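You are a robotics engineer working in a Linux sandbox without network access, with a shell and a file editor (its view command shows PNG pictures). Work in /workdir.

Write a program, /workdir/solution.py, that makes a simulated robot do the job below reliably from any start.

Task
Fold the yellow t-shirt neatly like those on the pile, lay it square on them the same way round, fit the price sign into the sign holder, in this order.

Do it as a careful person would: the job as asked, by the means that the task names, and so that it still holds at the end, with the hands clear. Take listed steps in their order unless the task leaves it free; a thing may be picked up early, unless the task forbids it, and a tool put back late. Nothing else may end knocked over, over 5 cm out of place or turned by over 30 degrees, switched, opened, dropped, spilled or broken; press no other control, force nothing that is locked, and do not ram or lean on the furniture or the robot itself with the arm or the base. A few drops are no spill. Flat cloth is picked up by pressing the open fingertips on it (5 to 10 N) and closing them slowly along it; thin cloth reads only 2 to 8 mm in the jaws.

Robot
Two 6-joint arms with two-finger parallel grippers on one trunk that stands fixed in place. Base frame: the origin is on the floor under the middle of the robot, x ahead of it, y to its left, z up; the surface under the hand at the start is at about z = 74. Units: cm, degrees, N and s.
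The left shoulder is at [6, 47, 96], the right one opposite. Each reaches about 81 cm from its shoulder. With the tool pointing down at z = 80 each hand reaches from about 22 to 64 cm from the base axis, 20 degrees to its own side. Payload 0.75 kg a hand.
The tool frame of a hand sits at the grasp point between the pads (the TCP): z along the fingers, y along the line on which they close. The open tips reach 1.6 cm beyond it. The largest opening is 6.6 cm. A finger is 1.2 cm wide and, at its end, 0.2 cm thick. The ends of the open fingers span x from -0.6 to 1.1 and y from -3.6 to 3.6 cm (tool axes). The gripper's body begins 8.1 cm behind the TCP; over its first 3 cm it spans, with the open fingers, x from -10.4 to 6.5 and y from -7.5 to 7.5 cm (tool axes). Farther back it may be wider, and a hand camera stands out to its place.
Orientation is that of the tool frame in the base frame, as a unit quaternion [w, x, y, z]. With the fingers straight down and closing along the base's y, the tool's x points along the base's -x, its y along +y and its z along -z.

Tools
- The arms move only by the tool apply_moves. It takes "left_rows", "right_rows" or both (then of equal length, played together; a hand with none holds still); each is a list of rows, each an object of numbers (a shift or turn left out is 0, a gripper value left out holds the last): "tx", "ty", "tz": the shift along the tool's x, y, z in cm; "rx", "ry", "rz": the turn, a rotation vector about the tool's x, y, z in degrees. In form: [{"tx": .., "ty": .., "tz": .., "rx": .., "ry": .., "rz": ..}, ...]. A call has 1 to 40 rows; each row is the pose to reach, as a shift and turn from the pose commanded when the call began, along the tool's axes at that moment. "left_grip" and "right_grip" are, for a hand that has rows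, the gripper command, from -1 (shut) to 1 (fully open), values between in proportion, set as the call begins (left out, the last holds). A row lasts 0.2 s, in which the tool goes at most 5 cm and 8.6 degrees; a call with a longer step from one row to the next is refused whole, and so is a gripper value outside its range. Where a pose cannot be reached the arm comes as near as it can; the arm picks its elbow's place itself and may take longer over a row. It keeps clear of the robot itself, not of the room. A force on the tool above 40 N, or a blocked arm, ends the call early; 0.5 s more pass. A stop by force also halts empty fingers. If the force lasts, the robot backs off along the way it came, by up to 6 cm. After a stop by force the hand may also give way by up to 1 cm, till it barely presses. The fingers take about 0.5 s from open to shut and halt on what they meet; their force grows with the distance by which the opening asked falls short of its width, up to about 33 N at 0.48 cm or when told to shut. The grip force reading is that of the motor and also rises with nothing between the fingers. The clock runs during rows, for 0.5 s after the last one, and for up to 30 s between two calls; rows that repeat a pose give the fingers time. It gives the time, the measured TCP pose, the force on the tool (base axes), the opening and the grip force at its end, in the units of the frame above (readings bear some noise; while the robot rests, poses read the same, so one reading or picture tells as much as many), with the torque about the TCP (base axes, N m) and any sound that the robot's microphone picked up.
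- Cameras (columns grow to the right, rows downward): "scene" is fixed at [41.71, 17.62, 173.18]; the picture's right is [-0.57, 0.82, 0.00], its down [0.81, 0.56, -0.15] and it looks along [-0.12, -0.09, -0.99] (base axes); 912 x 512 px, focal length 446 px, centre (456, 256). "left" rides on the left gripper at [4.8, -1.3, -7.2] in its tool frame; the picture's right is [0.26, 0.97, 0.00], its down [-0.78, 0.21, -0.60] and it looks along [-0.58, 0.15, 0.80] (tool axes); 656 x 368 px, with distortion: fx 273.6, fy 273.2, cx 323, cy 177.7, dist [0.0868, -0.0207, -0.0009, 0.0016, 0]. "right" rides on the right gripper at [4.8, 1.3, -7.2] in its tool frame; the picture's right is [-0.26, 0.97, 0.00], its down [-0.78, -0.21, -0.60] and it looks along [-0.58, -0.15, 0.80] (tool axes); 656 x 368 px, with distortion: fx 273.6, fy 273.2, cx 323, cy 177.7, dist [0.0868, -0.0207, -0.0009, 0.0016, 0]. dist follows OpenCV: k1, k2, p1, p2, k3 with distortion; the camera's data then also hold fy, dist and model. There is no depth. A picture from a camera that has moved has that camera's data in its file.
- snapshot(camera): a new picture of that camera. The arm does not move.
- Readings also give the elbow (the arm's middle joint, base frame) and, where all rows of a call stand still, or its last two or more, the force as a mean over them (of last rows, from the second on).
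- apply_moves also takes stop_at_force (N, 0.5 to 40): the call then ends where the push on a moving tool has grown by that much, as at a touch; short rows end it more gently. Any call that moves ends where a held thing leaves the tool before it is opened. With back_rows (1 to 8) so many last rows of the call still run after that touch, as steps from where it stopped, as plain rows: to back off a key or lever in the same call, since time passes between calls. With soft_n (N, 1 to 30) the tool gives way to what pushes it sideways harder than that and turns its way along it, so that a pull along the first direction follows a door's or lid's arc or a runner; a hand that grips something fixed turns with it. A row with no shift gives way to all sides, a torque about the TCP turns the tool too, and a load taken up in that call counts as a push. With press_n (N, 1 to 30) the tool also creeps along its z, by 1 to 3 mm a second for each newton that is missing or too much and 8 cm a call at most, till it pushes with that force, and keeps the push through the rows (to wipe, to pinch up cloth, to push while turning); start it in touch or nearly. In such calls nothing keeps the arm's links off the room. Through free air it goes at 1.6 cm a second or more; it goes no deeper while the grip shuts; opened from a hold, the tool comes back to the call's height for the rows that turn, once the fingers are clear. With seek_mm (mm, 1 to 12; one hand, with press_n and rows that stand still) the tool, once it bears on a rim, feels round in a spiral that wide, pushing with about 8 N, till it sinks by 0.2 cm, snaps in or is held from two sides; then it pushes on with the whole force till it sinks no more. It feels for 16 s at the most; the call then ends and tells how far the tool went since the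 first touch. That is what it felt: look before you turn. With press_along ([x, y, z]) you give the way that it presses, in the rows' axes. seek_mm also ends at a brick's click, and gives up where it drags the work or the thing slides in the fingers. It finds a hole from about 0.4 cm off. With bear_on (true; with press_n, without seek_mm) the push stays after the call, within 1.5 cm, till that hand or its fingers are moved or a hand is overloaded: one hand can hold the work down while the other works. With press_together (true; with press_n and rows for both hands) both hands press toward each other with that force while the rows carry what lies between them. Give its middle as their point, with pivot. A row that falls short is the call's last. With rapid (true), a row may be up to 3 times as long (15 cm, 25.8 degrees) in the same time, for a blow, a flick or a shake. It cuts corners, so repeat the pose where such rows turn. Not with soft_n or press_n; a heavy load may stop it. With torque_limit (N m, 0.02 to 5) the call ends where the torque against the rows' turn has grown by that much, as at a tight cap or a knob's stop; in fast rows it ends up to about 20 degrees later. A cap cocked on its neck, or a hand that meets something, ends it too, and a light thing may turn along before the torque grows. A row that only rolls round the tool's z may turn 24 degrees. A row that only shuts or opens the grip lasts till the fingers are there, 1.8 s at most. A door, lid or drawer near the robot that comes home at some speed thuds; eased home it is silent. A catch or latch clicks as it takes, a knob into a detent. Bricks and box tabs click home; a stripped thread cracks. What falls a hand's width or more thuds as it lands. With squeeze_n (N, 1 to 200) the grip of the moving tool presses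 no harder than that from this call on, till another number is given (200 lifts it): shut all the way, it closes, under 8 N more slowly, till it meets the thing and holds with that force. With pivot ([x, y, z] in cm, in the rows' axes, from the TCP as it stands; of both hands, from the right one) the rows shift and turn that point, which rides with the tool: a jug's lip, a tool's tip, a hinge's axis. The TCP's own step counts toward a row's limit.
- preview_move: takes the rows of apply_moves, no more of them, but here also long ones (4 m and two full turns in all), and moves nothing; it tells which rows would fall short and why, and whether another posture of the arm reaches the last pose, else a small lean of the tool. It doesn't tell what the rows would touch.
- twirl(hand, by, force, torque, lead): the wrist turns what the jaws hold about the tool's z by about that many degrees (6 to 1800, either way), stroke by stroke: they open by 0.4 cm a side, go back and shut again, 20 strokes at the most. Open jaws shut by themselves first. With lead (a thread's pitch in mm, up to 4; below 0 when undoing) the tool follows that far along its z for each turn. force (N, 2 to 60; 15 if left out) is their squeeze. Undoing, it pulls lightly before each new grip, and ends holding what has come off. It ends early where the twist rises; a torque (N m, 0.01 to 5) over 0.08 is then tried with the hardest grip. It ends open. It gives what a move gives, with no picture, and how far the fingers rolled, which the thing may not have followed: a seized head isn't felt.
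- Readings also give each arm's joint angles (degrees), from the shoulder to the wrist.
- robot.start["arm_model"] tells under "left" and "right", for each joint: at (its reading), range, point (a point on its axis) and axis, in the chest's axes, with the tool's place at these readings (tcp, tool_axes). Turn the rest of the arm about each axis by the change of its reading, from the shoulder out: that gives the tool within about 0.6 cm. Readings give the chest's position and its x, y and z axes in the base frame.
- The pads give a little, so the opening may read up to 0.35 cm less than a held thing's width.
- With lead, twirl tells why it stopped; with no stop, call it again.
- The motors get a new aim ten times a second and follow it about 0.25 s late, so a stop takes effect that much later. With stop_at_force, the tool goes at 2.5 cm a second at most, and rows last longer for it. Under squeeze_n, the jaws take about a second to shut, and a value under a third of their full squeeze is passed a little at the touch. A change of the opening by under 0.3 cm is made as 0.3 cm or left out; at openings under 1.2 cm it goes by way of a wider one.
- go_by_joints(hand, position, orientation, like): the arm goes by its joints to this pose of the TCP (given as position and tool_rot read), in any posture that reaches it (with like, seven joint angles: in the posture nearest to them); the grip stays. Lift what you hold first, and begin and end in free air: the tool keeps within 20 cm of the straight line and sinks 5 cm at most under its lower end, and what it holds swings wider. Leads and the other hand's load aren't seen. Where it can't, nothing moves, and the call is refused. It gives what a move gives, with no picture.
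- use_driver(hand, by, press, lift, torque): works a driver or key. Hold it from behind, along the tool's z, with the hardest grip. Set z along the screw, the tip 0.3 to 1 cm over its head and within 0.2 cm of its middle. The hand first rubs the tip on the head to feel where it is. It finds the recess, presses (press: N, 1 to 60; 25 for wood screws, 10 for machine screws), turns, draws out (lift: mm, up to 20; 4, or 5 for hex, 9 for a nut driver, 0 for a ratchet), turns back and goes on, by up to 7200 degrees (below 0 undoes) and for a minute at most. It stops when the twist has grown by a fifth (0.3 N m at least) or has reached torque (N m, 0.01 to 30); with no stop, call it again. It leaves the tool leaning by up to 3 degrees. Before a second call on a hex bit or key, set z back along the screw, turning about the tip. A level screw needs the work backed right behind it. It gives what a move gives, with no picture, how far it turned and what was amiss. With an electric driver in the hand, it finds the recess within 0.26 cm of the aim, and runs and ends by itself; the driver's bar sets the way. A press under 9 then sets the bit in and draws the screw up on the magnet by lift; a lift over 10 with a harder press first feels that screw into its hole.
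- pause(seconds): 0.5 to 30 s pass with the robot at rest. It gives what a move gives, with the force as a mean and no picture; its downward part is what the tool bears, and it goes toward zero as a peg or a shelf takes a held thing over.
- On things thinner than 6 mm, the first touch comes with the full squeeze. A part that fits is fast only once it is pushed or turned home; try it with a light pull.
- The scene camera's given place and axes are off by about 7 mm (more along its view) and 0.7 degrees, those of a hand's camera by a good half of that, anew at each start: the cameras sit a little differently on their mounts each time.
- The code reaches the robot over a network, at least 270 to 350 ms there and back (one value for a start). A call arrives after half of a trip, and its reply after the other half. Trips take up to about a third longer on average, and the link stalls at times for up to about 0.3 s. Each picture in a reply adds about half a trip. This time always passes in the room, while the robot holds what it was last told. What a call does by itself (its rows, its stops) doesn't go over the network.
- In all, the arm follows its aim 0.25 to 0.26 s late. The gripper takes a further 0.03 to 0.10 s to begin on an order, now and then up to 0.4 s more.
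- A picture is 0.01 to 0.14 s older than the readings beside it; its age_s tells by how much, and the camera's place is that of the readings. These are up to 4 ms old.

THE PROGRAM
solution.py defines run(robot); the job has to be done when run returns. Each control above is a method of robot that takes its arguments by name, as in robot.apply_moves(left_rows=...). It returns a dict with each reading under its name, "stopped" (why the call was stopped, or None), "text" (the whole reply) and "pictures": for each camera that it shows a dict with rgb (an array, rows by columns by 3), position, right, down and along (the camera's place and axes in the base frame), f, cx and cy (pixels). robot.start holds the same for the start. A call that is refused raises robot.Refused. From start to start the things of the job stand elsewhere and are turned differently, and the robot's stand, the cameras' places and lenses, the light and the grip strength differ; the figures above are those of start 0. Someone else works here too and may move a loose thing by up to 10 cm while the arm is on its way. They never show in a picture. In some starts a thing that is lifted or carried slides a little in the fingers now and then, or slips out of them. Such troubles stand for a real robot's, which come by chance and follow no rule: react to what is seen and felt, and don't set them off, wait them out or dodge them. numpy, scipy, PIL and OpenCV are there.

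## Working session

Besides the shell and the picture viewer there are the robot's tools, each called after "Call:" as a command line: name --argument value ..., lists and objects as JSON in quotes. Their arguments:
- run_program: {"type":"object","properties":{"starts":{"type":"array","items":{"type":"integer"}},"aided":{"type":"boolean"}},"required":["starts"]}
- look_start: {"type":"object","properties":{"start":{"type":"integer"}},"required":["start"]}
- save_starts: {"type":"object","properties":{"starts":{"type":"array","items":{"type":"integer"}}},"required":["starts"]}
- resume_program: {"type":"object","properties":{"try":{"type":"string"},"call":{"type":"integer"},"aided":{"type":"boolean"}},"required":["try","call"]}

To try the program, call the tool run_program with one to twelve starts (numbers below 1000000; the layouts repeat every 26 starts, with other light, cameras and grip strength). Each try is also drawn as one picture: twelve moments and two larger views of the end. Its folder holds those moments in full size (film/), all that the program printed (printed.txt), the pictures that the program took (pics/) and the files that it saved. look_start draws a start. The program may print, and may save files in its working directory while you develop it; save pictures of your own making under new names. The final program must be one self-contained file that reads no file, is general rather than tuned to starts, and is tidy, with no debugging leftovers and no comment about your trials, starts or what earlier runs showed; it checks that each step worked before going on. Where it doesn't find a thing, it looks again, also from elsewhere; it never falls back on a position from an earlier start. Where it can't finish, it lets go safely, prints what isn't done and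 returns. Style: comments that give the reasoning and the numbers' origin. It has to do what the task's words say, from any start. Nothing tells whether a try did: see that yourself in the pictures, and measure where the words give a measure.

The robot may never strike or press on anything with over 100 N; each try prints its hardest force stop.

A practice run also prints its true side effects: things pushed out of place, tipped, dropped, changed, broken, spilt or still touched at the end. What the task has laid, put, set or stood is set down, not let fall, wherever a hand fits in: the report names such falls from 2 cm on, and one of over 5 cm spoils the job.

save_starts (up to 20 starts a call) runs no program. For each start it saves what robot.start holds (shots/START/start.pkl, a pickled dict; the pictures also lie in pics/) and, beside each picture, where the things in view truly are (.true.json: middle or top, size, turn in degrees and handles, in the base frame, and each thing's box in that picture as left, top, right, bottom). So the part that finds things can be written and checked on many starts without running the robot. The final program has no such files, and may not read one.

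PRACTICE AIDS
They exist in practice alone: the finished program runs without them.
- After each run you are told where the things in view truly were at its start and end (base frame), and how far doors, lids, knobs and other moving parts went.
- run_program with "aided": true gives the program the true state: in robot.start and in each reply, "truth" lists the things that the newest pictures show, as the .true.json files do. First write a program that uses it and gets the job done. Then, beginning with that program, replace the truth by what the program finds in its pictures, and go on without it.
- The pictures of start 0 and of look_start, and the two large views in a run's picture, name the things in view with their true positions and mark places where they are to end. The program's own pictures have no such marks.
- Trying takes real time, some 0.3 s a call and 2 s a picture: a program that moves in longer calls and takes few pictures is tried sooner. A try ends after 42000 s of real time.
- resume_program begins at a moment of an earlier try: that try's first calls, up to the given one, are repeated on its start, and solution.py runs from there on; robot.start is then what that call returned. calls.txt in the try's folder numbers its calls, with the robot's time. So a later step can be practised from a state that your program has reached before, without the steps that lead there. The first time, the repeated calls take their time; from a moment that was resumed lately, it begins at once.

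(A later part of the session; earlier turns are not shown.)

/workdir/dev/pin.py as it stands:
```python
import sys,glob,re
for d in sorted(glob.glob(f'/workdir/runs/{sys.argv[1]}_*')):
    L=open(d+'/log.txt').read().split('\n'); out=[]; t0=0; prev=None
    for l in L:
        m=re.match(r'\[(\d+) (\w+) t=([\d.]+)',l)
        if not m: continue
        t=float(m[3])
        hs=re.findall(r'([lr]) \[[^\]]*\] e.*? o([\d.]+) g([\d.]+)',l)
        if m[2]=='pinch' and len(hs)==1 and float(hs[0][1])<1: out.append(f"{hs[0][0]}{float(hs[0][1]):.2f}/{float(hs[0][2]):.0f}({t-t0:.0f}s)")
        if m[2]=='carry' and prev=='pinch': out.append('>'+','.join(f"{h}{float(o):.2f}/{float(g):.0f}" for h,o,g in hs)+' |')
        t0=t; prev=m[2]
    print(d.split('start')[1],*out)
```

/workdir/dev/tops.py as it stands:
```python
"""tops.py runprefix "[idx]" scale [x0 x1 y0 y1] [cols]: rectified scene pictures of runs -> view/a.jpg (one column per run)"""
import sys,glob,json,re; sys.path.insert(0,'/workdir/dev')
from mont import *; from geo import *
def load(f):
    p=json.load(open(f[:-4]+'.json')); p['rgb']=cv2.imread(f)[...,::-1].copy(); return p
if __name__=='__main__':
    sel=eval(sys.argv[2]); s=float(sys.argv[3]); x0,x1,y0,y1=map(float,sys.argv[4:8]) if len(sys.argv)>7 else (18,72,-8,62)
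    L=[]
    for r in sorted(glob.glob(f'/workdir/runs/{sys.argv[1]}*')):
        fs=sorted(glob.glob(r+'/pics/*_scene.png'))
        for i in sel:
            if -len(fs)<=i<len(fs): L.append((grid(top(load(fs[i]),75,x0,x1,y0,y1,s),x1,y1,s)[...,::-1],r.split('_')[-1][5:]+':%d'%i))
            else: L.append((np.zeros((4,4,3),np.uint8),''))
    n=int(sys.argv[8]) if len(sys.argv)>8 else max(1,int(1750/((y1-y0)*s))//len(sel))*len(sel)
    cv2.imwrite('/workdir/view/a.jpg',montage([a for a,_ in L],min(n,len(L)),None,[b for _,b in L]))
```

Call:
run_program --starts '[1,2,19,16,9,12,14,24,3,4,15,7]' --aided true

```text
start 1: the program ran to its end; ended at 218 s after 112 calls; force stops 0; side effects: none; picture: runs/030_start1/film.png
truly, at the start (base frame, cm): yellow t-shirt middle [54.6, 22.5, 77.2], its own corners (two of the hem, then the upper outer ends) [[46.5, 24.6, 74.2], [53.6, 23.4, 74.2], [54.7, 11.1, 74.1], [52.5, 31.6, 74.1]], the middle of its top edge [60.6, 17.0, 74.5], 19% lying open; price sign middle [40.5, -13.0, 76.5], turned -100.0 degrees; sign holder top [38.5, -4.0, 74.6], turned -90.0 degrees; folded yellow t-shirt middle [57.2, -1.8, 77.1], turned -76.0 degrees; folded yellow t-shirt middle [57.1, -0.9, 75.0], turned -78.0 degrees; lacquer tin middle [46.0, -31.0, 77.1], turned 0.0 degrees; cinnamon tin middle [70.0, 55.0, 76.3], turned -90.0 degrees; lacquer tin middle [47.0, -41.0, 77.1], turned 0.0 degrees; striped napkin middle [50.9, 66.3, 76.5], its own corners [[43.1, 67.8, 74.1], [47.1, 60.0, 74.2], [46.5, 57.2, 74.1], [61.1, 70.6, 75.0]], 19% lying open
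truly, at the end (base frame, cm): yellow t-shirt middle [58.2, -3.0, 80.6], its own corners (two of the hem, then the upper outer ends) [[59.0, -6.5, 78.3], [56.5, -2.0, 80.0], [57.6, -3.9, 79.2], [59.6, -1.1, 78.9]], the middle of its top edge [68.2, -3.3, 78.0], 24% lying open; price sign middle [40.5, -13.0, 76.5], turned -100.0 degrees; sign holder top [38.5, -4.0, 74.6], turned -90.0 degrees; lacquer tin middle [45.5, -51.0, 77.1], turned 0.0 degrees; striped napkin middle [50.9, 66.3, 76.5], its own corners [[43.1, 67.8, 74.1], [47.1, 60.0, 74.2], [46.5, 57.2, 74.1], [61.1, 70.6, 75.0]], 19% lying open; lacquer tin middle [47.0, -41.0, 77.1], turned 0.0 degrees

start 2: the program ran to its end; ended at 259 s after 127 calls; force stops 1, the hardest at 40 N; side effects: none; picture: runs/030_start2/film.png
truly, at the start (base frame, cm): yellow t-shirt middle [53.9, 14.6, 77.2], its own corners (two of the hem, then the upper outer ends) [[45.9, 12.1, 74.2], [52.5, 14.8, 74.2], [60.0, 5.0, 74.1], [47.2, 21.2, 74.1]], the middle of its top edge [61.9, 13.2, 74.5], 19% lying open; price sign middle [37.7, -30.6, 76.5], turned -76.0 degrees; sign holder top [33.5, -19.0, 74.6], turned -90.0 degrees; folded yellow t-shirt middle [55.6, -19.7, 77.1], turned -88.0 degrees; folded yellow t-shirt middle [55.5, -19.4, 75.0], turned -91.0 degrees; lacquer tin middle [41.0, -46.0, 77.1], turned 0.0 degrees; lacquer tin middle [42.0, -56.0, 77.1], turned 0.0 degrees
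truly, at the end (base frame, cm): yellow t-shirt middle [59.9, -18.8, 80.3], its own corners (two of the hem, then the upper outer ends) [[59.8, -10.0, 78.7], [51.5, -26.3, 78.0], [62.3, -17.0, 83.4], [65.0, -19.6, 79.3]], the middle of its top edge [64.9, -19.7, 81.9], 19% lying open; price sign middle [37.7, -30.6, 76.5], turned -76.0 degrees; sign holder top [33.5, -19.0, 74.6], turned -90.0 degrees; lacquer tin middle [40.5, -66.0, 77.1], turned 0.0 degrees; lacquer tin middle [42.0, -56.0, 77.1], turned 0.0 degrees; lacquer tin middle [41.0, -46.0, 77.1], turned 0.0 degrees; striped napkin middle [46.0, 51.7, 76.0], its own corners [[38.0, 52.9, 74.1], [42.0, 45.0, 74.2], [42.0, 41.5, 74.1], [55.0, 55.4, 74.8]], 21% lying open

start 19: the program ran to its end; ended at 220 s after 108 calls; force stops 0; side effects: fair pile was pushed out of place; picture: runs/030_start19/film.png
truly, at the start (base frame, cm): yellow t-shirt middle [60.5, 17.1, 77.2], its own corners (two of the hem, then the upper outer ends) [[52.3, 16.2, 74.2], [59.3, 17.6, 74.2], [64.7, 6.5, 74.1], [55.3, 24.9, 74.1]], the middle of its top edge [68.1, 14.2, 74.5], 19% lying open; price sign middle [34.6, -15.6, 76.5], turned -66.0 degrees; sign holder top [38.5, -14.0, 74.6], turned -90.0 degrees; folded yellow t-shirt middle [57.4, -16.0, 77.1], turned -83.0 degrees; folded yellow t-shirt middle [57.5, -15.3, 75.0], turned -86.0 degrees
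truly, at the end (base frame, cm): yellow t-shirt middle [67.0, -13.2, 80.1], its own corners (two of the hem, then the upper outer ends) [[76.6, -8.9, 74.2], [73.7, -15.8, 77.0], [68.3, -18.8, 78.1], [71.4, -8.1, 79.4]], the middle of its top edge [74.0, -9.2, 85.6], 22% lying open; price sign middle [34.6, -15.6, 76.5], turned -66.0 degrees; sign holder top [38.5, -14.0, 74.6], turned -90.0 degrees; lacquer tin middle [45.5, -61.0, 77.1], turned 0.0 degrees; lacquer tin middle [47.0, -51.0, 77.1], turned 0.0 degrees; striped napkin middle [50.9, 56.3, 76.5], its own corners [[43.1, 57.8, 74.1], [47.0, 50.0, 74.2], [46.5, 47.2, 74.1], [61.1, 60.6, 75.0]], 19% lying open; lacquer tin middle [46.0, -41.0, 77.1], turned 0.0 degrees
the arms do not get through with the shirt

start 16: the program ran to its end; ended at 229 s after 117 calls; force stops 0; side effects: none; picture: runs/030_start16/film.png
truly, at the start (base frame, cm): yellow t-shirt middle [57.1, 33.7, 77.2], its own corners (two of the hem, then the upper outer ends) [[49.6, 30.0, 74.2], [55.8, 33.7, 74.2], [64.6, 25.2, 74.1], [49.5, 39.1, 74.1]], the middle of its top edge [65.2, 33.5, 74.5], 19% lying open; price sign middle [32.4, -7.5, 76.5], turned -120.0 degrees; sign holder top [33.5, 1.0, 74.6], turned -90.0 degrees; folded yellow t-shirt middle [56.0, -2.8, 77.1], turned -91.0 degrees; folded yellow t-shirt middle [55.9, -2.7, 75.0], turned -94.0 degrees; lacquer tin middle [41.0, -26.0, 77.1], turned 0.0 degrees; lacquer tin middle [42.0, -36.0, 77.1], turned 0.0 degrees
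truly, at the end (base frame, cm): yellow t-shirt middle [60.8, -6.8, 79.5], its own corners (two of the hem, then the upper outer ends) [[72.1, 3.3, 74.2], [66.5, -18.4, 75.9], [61.8, -7.5, 78.9], [69.3, -4.9, 78.4]], the middle of its top edge [70.0, -7.2, 79.3], 27% lying open; price sign middle [32.4, -7.5, 76.5], turned -120.0 degrees; sign holder top [33.5, 1.0, 74.6], turned -90.0 degrees; lacquer tin middle [40.5, -46.0, 77.1], turned 0.0 degrees; lacquer tin middle [42.0, -36.0, 77.1], turned 0.0 degrees

start 9: the program ran to its end; ended at 238 s after 117 calls; force stops 0; side effects: none; picture: runs/030_start9/film.png
truly, at the start (base frame, cm): yellow t-shirt middle [61.3, 32.9, 77.2], its own corners (two of the hem, then the upper outer ends) [[53.1, 31.5, 74.2], [60.0, 33.3, 74.2], [66.1, 22.6, 74.1], [55.5, 40.3, 74.1]], the middle of its top edge [69.0, 30.5, 74.5], 19% lying open; price sign middle [34.7, -17.1, 76.5], turned -94.0 degrees; sign holder top [38.5, -4.0, 74.6], turned -90.0 degrees; folded yellow t-shirt middle [59.9, -8.0, 77.1], turned -82.0 degrees; folded yellow t-shirt middle [59.8, -7.2, 75.0], turned -85.0 degrees; lacquer tin middle [46.0, -31.0, 77.1], turned 0.0 degrees; lacquer tin middle [47.0, -41.0, 77.1], turned 0.0 degrees
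truly, at the end (base frame, cm): yellow t-shirt middle [60.8, -8.3, 78.8], its own corners (two of the hem, then the upper outer ends) [[70.4, -0.6, 74.5], [69.1, -15.6, 74.5], [61.1, -12.2, 78.3], [67.8, -6.6, 78.4]], the middle of its top edge [70.1, -8.4, 79.4], 29% lying open; price sign middle [34.7, -17.1, 76.5], turned -94.0 degrees; sign holder top [38.5, -4.0, 74.6], turned -90.0 degrees; lacquer tin middle [45.5, -51.0, 77.1], turned 0.0 degrees; striped napkin middle [50.9, 66.3, 76.5], its own corners [[43.0, 67.8, 74.1], [47.0, 60.0, 74.2], [46.5, 57.3, 74.1], [61.0, 70.6, 75.0]], 19% lying open; lacquer tin middle [47.0, -41.0, 77.1], turned 0.0 degrees

start 12: the program ran to its end; ended at 267 s after 135 calls; force stops 0; side effects: none; picture: runs/030_start12/film.png
truly, at the start (base frame, cm): yellow t-shirt middle [57.2, 28.2, 77.2], its own corners (two of the hem, then the upper outer ends) [[49.0, 27.2, 74.2], [56.0, 28.6, 74.2], [61.5, 17.6, 74.1], [51.9, 35.9, 74.1]], the middle of its top edge [64.8, 25.3, 74.5], 19% lying open; price sign middle [41.8, -19.0, 76.5], turned -71.0 degrees; sign holder top [33.5, -9.0, 74.6], turned -90.0 degrees; lacquer tin middle [41.0, -36.0, 77.1], turned 0.0 degrees
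truly, at the end (base frame, cm): yellow t-shirt middle [63.2, 0.4, 79.4], its own corners (two of the hem, then the upper outer ends) [[73.3, 9.2, 74.2], [71.2, -9.1, 76.2], [65.1, -0.2, 78.6], [68.7, 0.8, 78.2]], the middle of its top edge [72.5, 1.5, 78.7], 28% lying open; price sign middle [41.8, -19.0, 76.5], turned -71.0 degrees; sign holder top [33.5, -9.0, 74.6], turned -90.0 degrees; lacquer tin middle [40.5, -56.0, 77.1], turned 0.0 degrees; striped napkin middle [45.9, 61.3, 76.5], its own corners [[38.1, 62.8, 74.1], [42.0, 55.0, 74.2], [41.5, 52.2, 74.1], [56.0, 65.6, 75.0]], 19% lying open; lacquer tin middle [42.0, -46.0, 77.1], turned 0.0 degrees; lacquer tin middle [41.0, -36.0, 77.1], turned 0.0 degrees
the pile is not to be seen

start 14: the program ran to its end; ended at 243 s after 130 calls; force stops 1, the hardest at 40 N; side effects: none; picture: runs/030_start14/film.png
truly, at the start (base frame, cm): yellow t-shirt middle [52.5, 30.1, 77.2], its own corners (two of the hem, then the upper outer ends) [[44.3, 31.9, 74.2], [51.4, 30.9, 74.2], [53.0, 18.7, 74.1], [50.0, 39.1, 74.1]], the middle of its top edge [58.7, 24.8, 74.5], 19% lying open; price sign middle [39.0, -18.4, 76.5], turned -115.0 degrees; sign holder top [38.5, -4.0, 74.6], turned -90.0 degrees; folded yellow t-shirt middle [59.0, -2.6, 77.1], turned -99.0 degrees; folded yellow t-shirt middle [58.8, -2.8, 75.0], turned -101.0 degrees; lacquer tin middle [46.0, -31.0, 77.1], turned 0.0 degrees; lacquer tin middle [47.0, -41.0, 77.1], turned 0.0 degrees
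truly, at the end (base frame, cm): yellow t-shirt middle [65.0, -3.4, 78.4], its own corners (two of the hem, then the upper outer ends) [[79.1, 3.4, 74.3], [66.4, -12.3, 78.5], [60.1, -18.1, 75.5], [74.6, 0.1, 74.3]], the middle of its top edge [71.7, -9.9, 80.0], 34% lying open; price sign middle [39.0, -18.4, 76.5], turned -115.0 degrees; sign holder top [38.5, -4.0, 74.6], turned -90.0 degrees; lacquer tin middle [45.5, -51.0, 77.1], turned 0.0 degrees; striped napkin middle [50.9, 66.3, 76.5], its own corners [[43.0, 67.8, 74.1], [47.0, 60.0, 74.2], [46.5, 57.3, 74.1], [61.0, 70.6, 75.0]], 19% lying open

start 24: the program ran to its end; ended at 255 s after 131 calls; force stops 0; side effects: fair pile was pushed out of place; picture: runs/030_start24/film.png
truly, at the start (base frame, cm): yellow t-shirt middle [50.4, 37.1, 77.2], its own corners (two of the hem, then the upper outer ends) [[42.1, 37.0, 74.2], [49.2, 37.7, 74.2], [53.4, 26.1, 74.1], [46.0, 45.3, 74.1]], the middle of its top edge [57.7, 33.3, 74.5], 19% lying open; price sign middle [44.4, -10.8, 76.5], turned -124.0 degrees; sign holder top [33.5, 1.0, 74.6], turned -90.0 degrees; folded yellow t-shirt middle [55.8, 6.0, 77.1], turned -88.0 degrees; lacquer tin middle [41.0, -26.0, 77.1], turned 0.0 degrees; folded yellow t-shirt middle [55.7, 6.4, 75.0], turned -90.0 degrees; lacquer tin middle [42.0, -36.0, 77.1], turned 0.0 degrees
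truly, at the end (base frame, cm): yellow t-shirt middle [66.4, 0.6, 78.2], its own corners (two of the hem, then the upper outer ends) [[72.2, 0.7, 74.2], [67.4, -13.1, 77.4], [63.9, -4.5, 78.2], [72.9, 5.5, 74.1]], the middle of its top edge [70.6, -7.3, 77.0], 26% lying open; price sign middle [28.8, -10.8, 76.5], turned -96.0 degrees; sign holder top [33.5, 1.0, 74.6], turned -90.0 degrees; lacquer tin middle [40.5, -46.0, 77.1], turned 0.0 degrees; lacquer tin middle [42.0, -36.0, 77.1], turned 0.0 degrees
the shirt slipped from the fingers

start 3: the program ran to its end; ended at 272 s after 130 calls; force stops 0; side effects: none; picture: runs/030_start3/film.png
truly, at the start (base frame, cm): yellow t-shirt middle [61.9, 24.0, 77.2], its own corners (two of the hem, then the upper outer ends) [[53.6, 24.7, 74.2], [60.8, 24.7, 74.2], [63.8, 12.8, 74.1], [58.3, 32.6, 74.1]], the middle of its top edge [68.7, 19.6, 74.5], 19% lying open; price sign middle [35.1, -24.3, 76.5], turned -67.0 degrees; sign holder top [38.5, -14.0, 74.6], turned -90.0 degrees; folded yellow t-shirt middle [55.4, -16.3, 77.1], turned -72.0 degrees; folded yellow t-shirt middle [55.2, -15.6, 75.0], turned -75.0 degrees; lacquer tin middle [46.0, -41.0, 77.1], turned 0.0 degrees
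truly, at the end (base frame, cm): yellow t-shirt middle [61.5, -13.4, 79.2], its own corners (two of the hem, then the upper outer ends) [[73.2, -2.4, 74.2], [68.2, -23.0, 76.6], [60.3, -16.1, 78.3], [68.9, -10.4, 75.4]], the middle of its top edge [70.1, -13.9, 78.5], 29% lying open; price sign middle [35.1, -24.3, 76.5], turned -67.0 degrees; sign holder top [38.5, -14.0, 74.6], turned -90.0 degrees; lacquer tin middle [45.5, -61.0, 77.1], turned 0.0 degrees; lacquer tin middle [47.0, -51.0, 77.1], turned 0.0 degrees; striped napkin middle [50.9, 56.3, 76.5], its own corners [[43.0, 57.8, 74.1], [47.0, 50.0, 74.2], [46.5, 47.3, 74.1], [61.0, 60.6, 75.0]], 19% lying open; lacquer tin middle [46.0, -41.0, 77.1], turned 0.0 degrees
the pile is not to be seen

start 4: the program ran to its end; ended at 297 s after 155 calls; force stops 0; side effects: none; picture: runs/030_start4/film.png
truly, at the start (base frame, cm): yellow t-shirt middle [59.2, 42.2, 77.2], its own corners (two of the hem, then the upper outer ends) [[51.1, 40.1, 74.2], [57.9, 42.5, 74.2], [64.9, 32.3, 74.1], [52.8, 49.1, 74.1]], the middle of its top edge [67.1, 40.4, 74.5], 19% lying open; price sign middle [39.5, -7.9, 76.5], turned -74.0 degrees; sign holder top [38.5, 6.0, 74.6], turned -90.0 degrees; lacquer tin middle [46.0, -21.0, 77.1], turned 0.0 degrees; folded yellow t-shirt middle [66.2, 11.5, 77.1], turned -86.0 degrees; folded yellow t-shirt middle [66.3, 12.0, 75.0], turned -89.0 degrees; lacquer tin middle [47.0, -31.0, 77.1], turned 0.0 degrees
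truly, at the end (base frame, cm): yellow t-shirt middle [67.5, 7.0, 79.4], its own corners (two of the hem, then the upper outer ends) [[80.2, 16.8, 74.1], [71.5, -4.5, 76.7], [69.0, 1.9, 78.3], [75.1, 6.0, 78.3]], the middle of its top edge [75.9, 4.8, 79.4], 30% lying open; price sign middle [39.5, -7.9, 76.5], turned -74.0 degrees; sign holder top [38.5, 6.0, 74.6], turned -90.0 degrees; striped napkin middle [50.9, 76.3, 76.5], its own corners [[43.0, 77.8, 74.1], [47.0, 70.0, 74.2], [46.5, 67.3, 74.1], [61.0, 80.6, 75.0]], 19% lying open; lacquer tin middle [45.5, -41.0, 77.1], turned 0.0 degrees

start 15: the program ran to its end; ended at 344 s after 173 calls; force stops 0; side effects: none; picture: runs/030_start15/film.png
truly, at the start (base frame, cm): yellow t-shirt middle [53.2, 30.0, 77.2], its own corners (two of the hem, then the upper outer ends) [[45.1, 32.1, 74.2], [52.2, 30.9, 74.2], [53.3, 18.6, 74.1], [51.0, 39.1, 74.1]], the middle of its top edge [59.2, 24.6, 74.5], 19% lying open; price sign middle [52.0, -11.2, 76.5], turned -58.0 degrees; sign holder top [38.5, 1.0, 74.6], turned -90.0 degrees; lacquer tin middle [46.0, -26.0, 77.1], turned 0.0 degrees; lacquer tin middle [47.0, -36.0, 77.1], turned 0.0 degrees
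truly, at the end (base frame, cm): yellow t-shirt middle [66.3, 4.8, 80.2], its own corners (two of the hem, then the upper outer ends) [[61.2, 3.7, 78.6], [56.0, 8.3, 78.3], [68.5, 8.2, 79.7], [73.2, 1.4, 78.8]], the middle of its top edge [78.5, 1.8, 79.2], 28% lying open; price sign middle [33.0, -10.8, 76.5], turned -89.0 degrees; sign holder top [38.5, 1.0, 74.6], turned -90.0 degrees; lacquer tin middle [45.5, -46.0, 77.1], turned 0.0 degrees; striped napkin middle [50.9, 71.3, 76.5], its own corners [[43.0, 72.8, 74.1], [47.0, 65.0, 74.2], [46.5, 62.3, 74.1], [61.0, 75.6, 75.0]], 19% lying open; lacquer tin middle [47.0, -36.0, 77.1], turned 0.0 degrees

start 7: the program ran to its end; ended at 173 s after 85 calls; force stops 0; side effects: none; picture: runs/030_start7/film.png
truly, at the start (base frame, cm): yellow t-shirt middle [61.1, 19.9, 77.2], its own corners (two of the hem, then the upper outer ends) [[53.1, 17.6, 74.2], [59.8, 20.1, 74.2], [66.9, 10.1, 74.1], [54.6, 26.6, 74.1]], the middle of its top edge [69.1, 18.2, 74.5], 19% lying open; price sign middle [34.3, -19.8, 76.5], turned -118.0 degrees; sign holder top [38.5, -14.0, 74.6], turned -90.0 degrees; folded yellow t-shirt middle [59.7, -13.0, 77.1], turned -108.0 degrees; folded yellow t-shirt middle [59.5, -12.5, 75.0], turned -111.0 degrees; lacquer tin middle [46.0, -41.0, 77.1], turned 0.0 degrees
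truly, at the end (base frame, cm): yellow t-shirt middle [70.9, 8.6, 76.2], its own corners (two of the hem, then the upper outer ends) [[75.6, 17.6, 74.2], [59.5, -0.3, 74.1], [54.5, -3.8, 78.6], [84.8, 21.4, 74.1]], the middle of its top edge [68.6, 6.9, 74.6], 29% lying open; price sign middle [34.3, -19.8, 76.5], turned -118.0 degrees; sign holder top [38.5, -14.0, 74.6], turned -90.0 degrees; lacquer tin middle [45.5, -61.0, 77.1], turned 0.0 degrees; lacquer tin middle [47.0, -51.0, 77.1], turned 0.0 degrees; striped napkin middle [50.9, 56.3, 76.5], its own corners [[43.1, 57.8, 74.1], [47.0, 50.0, 74.2], [46.5, 47.2, 74.1], [61.1, 60.6, 75.0]], 19% lying open; lacquer tin middle [46.0, -41.0, 77.1], turned 0.0 degrees
the arms do not get through with the shirt
```

```bash
cd /workdir && for s in 1 2 19 16 9 12 14 24 3 4 15 7; do echo "== $s"; grep -E "^(FLAT \(|DOUBLED \(|MISS|TROUBLE|   GAP|   REL|STACK|END|TIPS)" runs/030_start$s/log.txt | cut -c1-170; done; python3 dev/pin.py 030; cat dev/tag.py
```

```text
== 1
TIPS 1.3 0.7
TIPS 1.6 1.0
TIPS 1.6 0.8
FLAT (54.3 18.9 h-55.0) (47.6 39.8 h-62.0) 1.0 0.7272956 1.0 [ 2.589e+01 -1.000e-02  2.715e+01  1.710e+00]
DOUBLED (41.6 29.8 h-50.0) (41.9 29.5 h-54.1) 19.36 -0.1 21.25 -4.73 [1.   0.7  1.   0.72]
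   GAP 83 0.1 22 23
   GAP 85 0.3 0 7
   GAP 98 -0.9 10 16
   GAP 101 -0.4 0 12
   GAP 102 0.6 0 3
MISS [ 3.35  2.89 -1.11] [0.   0.02 1.44]
   GAP 104 -1.5 0 11
MISS [6.07 3.08 1.15] [ 0.41 -2.48 -1.2 ]
   REL [1.3, -3.9, -0.4, 1.0, 0.4, -1.1, 2.8, 1.4, 10.9, -2.2, -5.1, -9.7, 11.6, -7.6, 10.7, 7.6, -5.3, 8.9]
STACK (57.1 -2.9 h9.5) (56.3 -2.7 h6.9)
END (57.1 -2.9 h9.5) (58.2 -1.7 h15.0)
== 2
TIPS 0.4 0.4
TIPS 0.7 0.8
TIPS 0.7 0.8
FLAT (55.6 16.9 h-50.0) (44.5 36.7 h-53.4) 1.0 0.69010556 1.0 [26.19  1.66 27.32  3.41]
DOUBLED (33.4 24.0 h-35.0) (33.1 22.7 h-34.3) 19.53 2.83 24.25 5.19 [1.   0.63 1.   0.43]
   GAP 90 -0.9 2 8
   GAP 91 0.0 0 3
   GAP 92 0.3 0 5
   GAP 93 -0.3 0 1
   GAP 94 0.2 0 1
   GAP 95 0.2 0 5
   GAP 96 0.4 0 1
   GAP 97 0.1 0 1
   GAP 98 -0.8 0 5
   GAP 102 0.8 0 11
MISS [ 0.01  0.   -0.01] [0.08 0.14 0.84]
MISS [-0.02  0.05  0.24] [-0.08  0.07  0.34]
   REL [6.7, 6.9, -1.2, -9.5, 9.3, -0.0, 12.2, -2.4, 12.0, -2.6, 15.9, -6.6, 15.9, 5.8, 5.0, 7.4, -3.3, -9.8]
STACK (53.2 -12.7 h-15.3) (52.9 -13.4 h-13.2)
END (52.6 -17.0 h0.4) (54.9 -19.5 h-0.4)
== 19
TIPS 0.8 0.8
TIPS 1.1 1.3
TIPS 1.1 1.3
FLAT (53.0 15.9 h-60.0) (44.4 38.0 h-64.0) 1.0 0.7185367 1.0 [26.04  1.38 27.29  3.13]
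DOUBLED (38.4 19.0 h-35.0) (38.3 18.8 h-35.5) 21.01 1.42 25.75 -8.16 [1.   0.66 1.   0.5 ]
   GAP 85 -2.7 0 8
   GAP 88 0.1 0 1
   GAP 89 0.6 0 1
   GAP 90 0.6 0 5
   GAP 91 0.7 0 1
   GAP 92 0.5 0 1
   GAP 93 0.4 0 5
   GAP 98 -2.1 14 18
   GAP 99 -2.1 2 6
   GAP 102 -0.1 2 13
   GAP 103 -0.1 2 13
   GAP 104 0.5 2 11
   GAP 105 1.0 2 10
TROUBLE the arms do not get through with the shirt
== 16
TIPS 0.4 1.3
TIPS 0.4 0.9
TIPS 0.4 0.9
FLAT (52.9 22.3 h-35.0) (34.7 37.3 h-34.4) 0.73 0.75381404 1.0 [26.64  1.39 27.87  3.03]
DOUBLED (39.2 31.3 h-55.0) (39.6 31.4 h-56.0) 21.26 0.64 21.75 -2.16 [1.   0.76 1.   0.67]
MISS [-0.03  0.22 -0.9 ] [0.05 0.01 0.14]
MISS [ 0.03 -0.07  0.22] [-0.18 -0.07 -0.11]
   REL [15.0, 9.5, 8.1, -11.8, 4.1, -0.6, 11.7, 1.5, 12.3, -0.8, 9.3, -12.2, 14.5, 12.0, -4.2, 6.3, -7.3, -8.8]
STACK (57.7 -7.1 h3.5) None
END (57.7 -7.1 h3.5) (58.1 -4.6 h5.0)
== 9
TIPS 1.9 1.2
TIPS 1.0 0.9
TIPS 1.0 0.9
FLAT (55.6 17.9 h-50.0) (43.2 38.4 h-54.3) 1.0 0.65488166 0.95 [26.63  1.55 27.49  3.09]
DOUBLED (40.9 28.3 h-45.0) (41.6 28.7 h-45.2) 21.13 0.95 22.25 -0.6 [1.   0.81 1.   0.72]
MISS [ 0.53  0.59 -0.35] [-0.34  0.58  0.43]
MISS [0.29 0.15 0.29] [-0.41 -0.05 -0.24]
   REL [12.7, 5.7, 11.4, -9.3, 3.4, -5.9, 10.1, -0.3, 12.4, -2.1, 12.6, -10.3, 13.9, 8.1, -5.0, 5.5, -8.2, -11.0]
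STACK (57.7 -6.3 h0.2) None
END (57.7 -6.3 h0.2) (59.7 -8.0 h7.4)
== 12
TIPS 0.1 1.7
TIPS 0.9 0.9
TIPS 0.9 0.9
FLAT (52.6 21.9 h-50.0) (40.5 41.4 h-54.9) 0.68 0.8540891 1.0 [26.18  0.94 27.47  2.65]
DOUBLED (35.1 31.7 h-40.0) (35.9 32.3 h-41.1) 21.06 0.24 22.25 -0.15 [1.   0.81 1.   0.71]
MISS [ 0.56  0.45 -0.11] [-0.32  0.31  0.26]
MISS [0.52 0.37 0.17] [-0.19  0.05  0.05]
   REL [14.9, 6.2, 8.7, -11.4, 4.6, -1.3, 8.4, -1.2, 12.2, -1.4, 9.5, -12.9, 14.7, 10.0, -5.0, 6.4, -8.4, -8.3]
STACK (53.8 -1.9 h5.0) None
TROUBLE the pile is not to be seen
== 14
TIPS 0.4 1.0
TIPS 0.6 1.1
TIPS 0.6 1.1
FLAT (55.6 16.9 h-50.0) (45.1 37.5 h-55.8) 1.0 0.69541466 0.95 [25.76  1.71 27.05  3.39]
DOUBLED (39.9 27.3 h-45.0) (40.6 28.2 h-48.4) 20.22 1.51 23.0 8.83 [1.   0.66 1.   0.31]
MISS [-0.07  0.17 -0.72] [-0.25  0.14  0.17]
MISS [-0.    0.08  0.05] [-0.23 -0.21 -0.04]
   REL [15.0, 12.2, 8.4, -8.1, 5.6, -15.3, 12.5, 7.6, 12.7, -4.1, 6.1, -15.6, 15.0, 12.2, -2.7, 10.4, -6.5, -11.0]
STACK (58.8 -8.7 h-18.6) (59.2 -8.8 h-18.0)
END (61.1 -2.8 h-19.0) (59.2 -2.4 h-10.4)
== 24
TIPS 0.5 0.6
TIPS 0.6 1.5
TIPS 0.6 1.5
FLAT (52.9 23.3 h-35.0) (34.4 38.1 h-36.7) 0.93 0.7737867 1.0 [26.05  0.79 27.22  2.48]
DOUBLED (35.6 32.8 h-50.0) (35.7 33.1 h-51.6) 21.28 0.28 22.25 0.57 [1.   0.76 1.   0.64]
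MISS [-1.15 -0.52 -0.01] [ 0.6  -0.36  1.59]
TROUBLE the shirt slipped from the fingers
== 3
TIPS 1.1 2.0
TIPS 0.7 0.8
TIPS 0.7 0.8
FLAT (53.0 15.9 h-60.0) (45.9 37.4 h-68.2) 1.0 0.67282873 1.0 [26.29  1.34 27.63  2.99]
DOUBLED (40.9 29.3 h-45.0) (41.2 29.7 h-46.6) 21.04 0.8 22.25 -3.92 [1.   0.68 1.   0.76]
MISS [ 0.02  0.39 -0.66] [-0.1   0.1   0.21]
MISS [ 0.01 -0.01  0.28] [-0.27 -0.31  0.15]
   REL [16.2, 9.6, 9.5, -10.4, 2.3, -2.9, 11.3, 2.1, 12.2, -1.4, 10.9, -11.4, 15.8, 11.3, -4.2, 5.4, -8.4, -8.0]
STACK (56.8 -7.3 h-6.4) None
TROUBLE the pile is not to be seen
== 4
TIPS 0.9 0.7
TIPS 1.1 1.0
TIPS 1.2 1.0
TIPS 1.5 1.1
FLAT (55.9 21.3 h-35.0) (36.5 34.6 h-35.4) 1.0 0.75011873 1.0 [25.92  1.3  27.15  3.  ]
DOUBLED (37.4 28.0 h-35.0) (39.0 28.6 h-32.8) 20.46 -0.39 21.75 2.54 [1.   0.75 1.   0.7 ]
   GAP 96 0.1 22 23
   GAP 98 0.8 0 7
   GAP 111 0.7 10 15
   GAP 114 0.8 0 12
MISS [ 0.51  0.91 -1.05] [-0.18  0.25  0.46]
MISS [0.38 0.1  0.33] [-0.12 -0.12  0.13]
   REL [11.3, 11.9, 9.0, -11.4, 4.9, -6.0, 9.5, -0.4, 10.8, -1.4, -7.6, -9.5, 7.6, -13.0, 12.6, 11.6, -6.2, 6.9]
STACK (57.1 -3.0 h4.4) (57.2 -3.1 h3.9)
END (65.0 8.0 h-15.9) (65.7 12.1 h3.4)
== 15
TIPS 0.2 1.0
TIPS 0.7 0.3
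TIPS 0.7 0.5
FLAT (55.3 18.9 h-55.0) (46.6 40.0 h-59.2) 1.0 0.6677246 1.0 [26.15  1.67 27.43  3.34]
DOUBLED (44.2 29.3 h-55.0) (44.1 30.3 h-61.2) 20.69 1.58 23.0 0.38 [1.   0.68 1.   0.7 ]
MISS [ 0.02  0.58 -0.85] [-0.23  0.35  0.27]
MISS [0.1  0.16 0.12] [-0.09 -0.1   0.11]
   REL [-4.8, -4.3, -11.2, -1.6, 0.7, 2.4, 7.3, -2.5, 12.2, -0.5, -10.6, -9.8, 11.8, -5.7, 13.0, 7.9, -12.3, 3.0]
STACK (57.5 -6.0 h-3.9) None
END (68.8 6.0 h-19.5) (68.3 7.5 h-24.5)
== 7
TIPS 1.5 0.4
TIPS 0.5 0.6
TIPS 0.5 0.6
FLAT (54.8 10.8 h-45.0) (49.2 28.2 h-40.0) 0.95 0.79570425 0.75 None
FLAT (54.8 10.8 h-45.0) (49.0 28.6 h-38.5) 1.0 0.73044646 1.0 [27.55  3.85 28.38  5.05]
TROUBLE the arms do not get through with the shirt
1 l0.48/4(2s) r0.31/7(2s) >l0.29/33,r0.31/7 | l0.38/8(2s) r0.41/10(1s) >l0.36/7,r0.38/8 | r0.22/33(1s) l0.43/33(2s) >l0.43/33,r0.19/34 |
12 l0.46/5(2s) r0.42/4(2s) >l0.38/4,r0.42/5 | l0.53/6(2s) r0.38/13(2s) >l0.30/33,r0.38/12 | r0.65/14(2s) l0.00/26(1s) l0.27/5(1s) >l0.27/4,r0.61/12 |
14 l0.41/5(1s) r0.31/8(2s) >l0.22/33,r0.30/9 | l0.00/26(2s) r0.29/32(1s) l0.19/34(2s) >l0.19/32,r0.28/33 | r0.60/12(2s) l0.29/7(2s) >l0.26/6,r0.48/33 |
15 l0.51/8(2s) r0.23/33(1s) >l0.43/5,r0.23/33 | l0.43/7(2s) r0.27/32(1s) >l0.39/6,r0.27/33 | r0.47/6(2s) l0.20/33(1s) >l0.20/33,r0.43/5 |
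16 l0.42/3(2s) r0.40/3(2s) >l0.30/25,r0.40/2 | l0.42/8(2s) r0.00/20(1s) r0.20/24(2s) >l0.38/8,r0.20/25 | r0.45/25(2s) l0.42/8(2s) >l0.20/3,r0.45/25 |
19 l0.38/5(2s) r0.35/5(1s) >l0.35/5,r0.35/6 | l0.20/22(2s) r0.35/5(2s) >l0.17/22,r0.35/5 | r0.43/8(2s) l0.32/10(2s) >l0.29/10,r0.41/7 |
2 l0.34/7(2s) r0.22/32(1s) >l0.34/7,r0.22/32 | l0.00/25(2s) r0.53/5(2s) l0.25/5(2s) >l0.25/4,r0.28/32 | r0.22/32(1s) l0.22/4(2s) >l0.09/0,r0.22/32 |
24 l0.42/5(2s) r0.29/32(1s) >l0.42/5,r0.27/33 | l0.42/10(2s) r0.27/33(2s) >l0.41/9,r0.27/33 | r0.46/33(2s) l0.24/6(2s) >l0.22/6,r0.46/33 |
3 l0.35/10(2s) r0.23/33(2s) >l0.35/10,r0.23/33 | l0.46/5(1s) r0.32/10(1s) >l0.41/4,r0.29/8 | r0.49/33(2s) l0.23/9(2s) >l0.23/9,r0.49/33 |
4 l0.38/5(2s) >l0.34/4 | l0.40/9(2s) r0.32/31(1s) >l0.39/10,r0.30/31 | l0.49/8(2s) r0.18/31(2s) >l0.46/7,r0.16/31 | r0.65/9(2s) l0.55/6(1s) >l0.48/4,r0.61/9 |
7 l0.40/23(2s) r0.25/23(1s) >l0.31/24,r0.25/23 | l0.29/6(2s) r0.20/22(2s) >l0.25/6,r0.20/23 |
9 l0.50/5(1s) r0.25/33(1s) >l0.30/33,r0.25/33 | l0.45/5(2s) r0.45/8(1s) >l0.25/33,r0.42/7 | r0.40/33(2s) l0.62/11(2s) >l0.60/10,r0.38/33 |
"""tag.py run "starts" "PATTERN@k;PATTERN@k+d" scale x0 x1 y0 y1 [cols] [z]: scene picture last taken before the k-th line matching PATTERN (d pictures later)"""
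import sys,glob,re; sys.path.insert(0,'/workdir/dev')
from tops import *
run=sys.argv[1]; s=float(sys.argv[4]); x0,x1,y0,y1=map(float,sys.argv[5:9]); L=[]; specs=sys.argv[3].split(';'); z=float(sys.argv[10]) if len(sys.argv)>10 else 75
for n in sys.argv[2].split():
    d=f'/workdir/runs/{run}_start{n}'; fs=sorted(glob.glob(d+'/pics/*_scene.png')); lines=open(d+'/log.txt').read().split('\n')
    cnt=np.cumsum([bool(re.match(r'  snap \d+ scene',l)) for l in lines]); off=len(fs)-1-cnt[-1]
    for sp in specs:
        pat,k=sp.split('@'); k,_,dd=k.partition(':'); hits=[i for i,l in enumerate(lines) if re.search(pat,l)] if pat else [len(lines)-1]
        try: i=cnt[hits[int(k)]]+off+int(dd or 0); L.append((grid(top(load(fs[i]),z,x0,x1,y0,y1,s),x1,y1,s)[...,::-1],n+':'+fs[i][-13:-10]))
        except IndexError: L.append((np.zeros((4,4,3),np.uint8),''))
cv2.imwrite('/workdir/view/a.jpg',montage([a for a,_ in L],int(sys.argv[9]) if len(sys.argv)>9 else len(specs),None,[b for _,b in L]))
```

```bash
cd /workdir && python3 dev/tag.py 030 "16 9 12 3 4 15" "^FLAT \(@0;^DOUBLED \(@0;^MISS@0:1;^STATE laid@0" 4.5 20 85 -26 52 4
```

```text
(no output)
```

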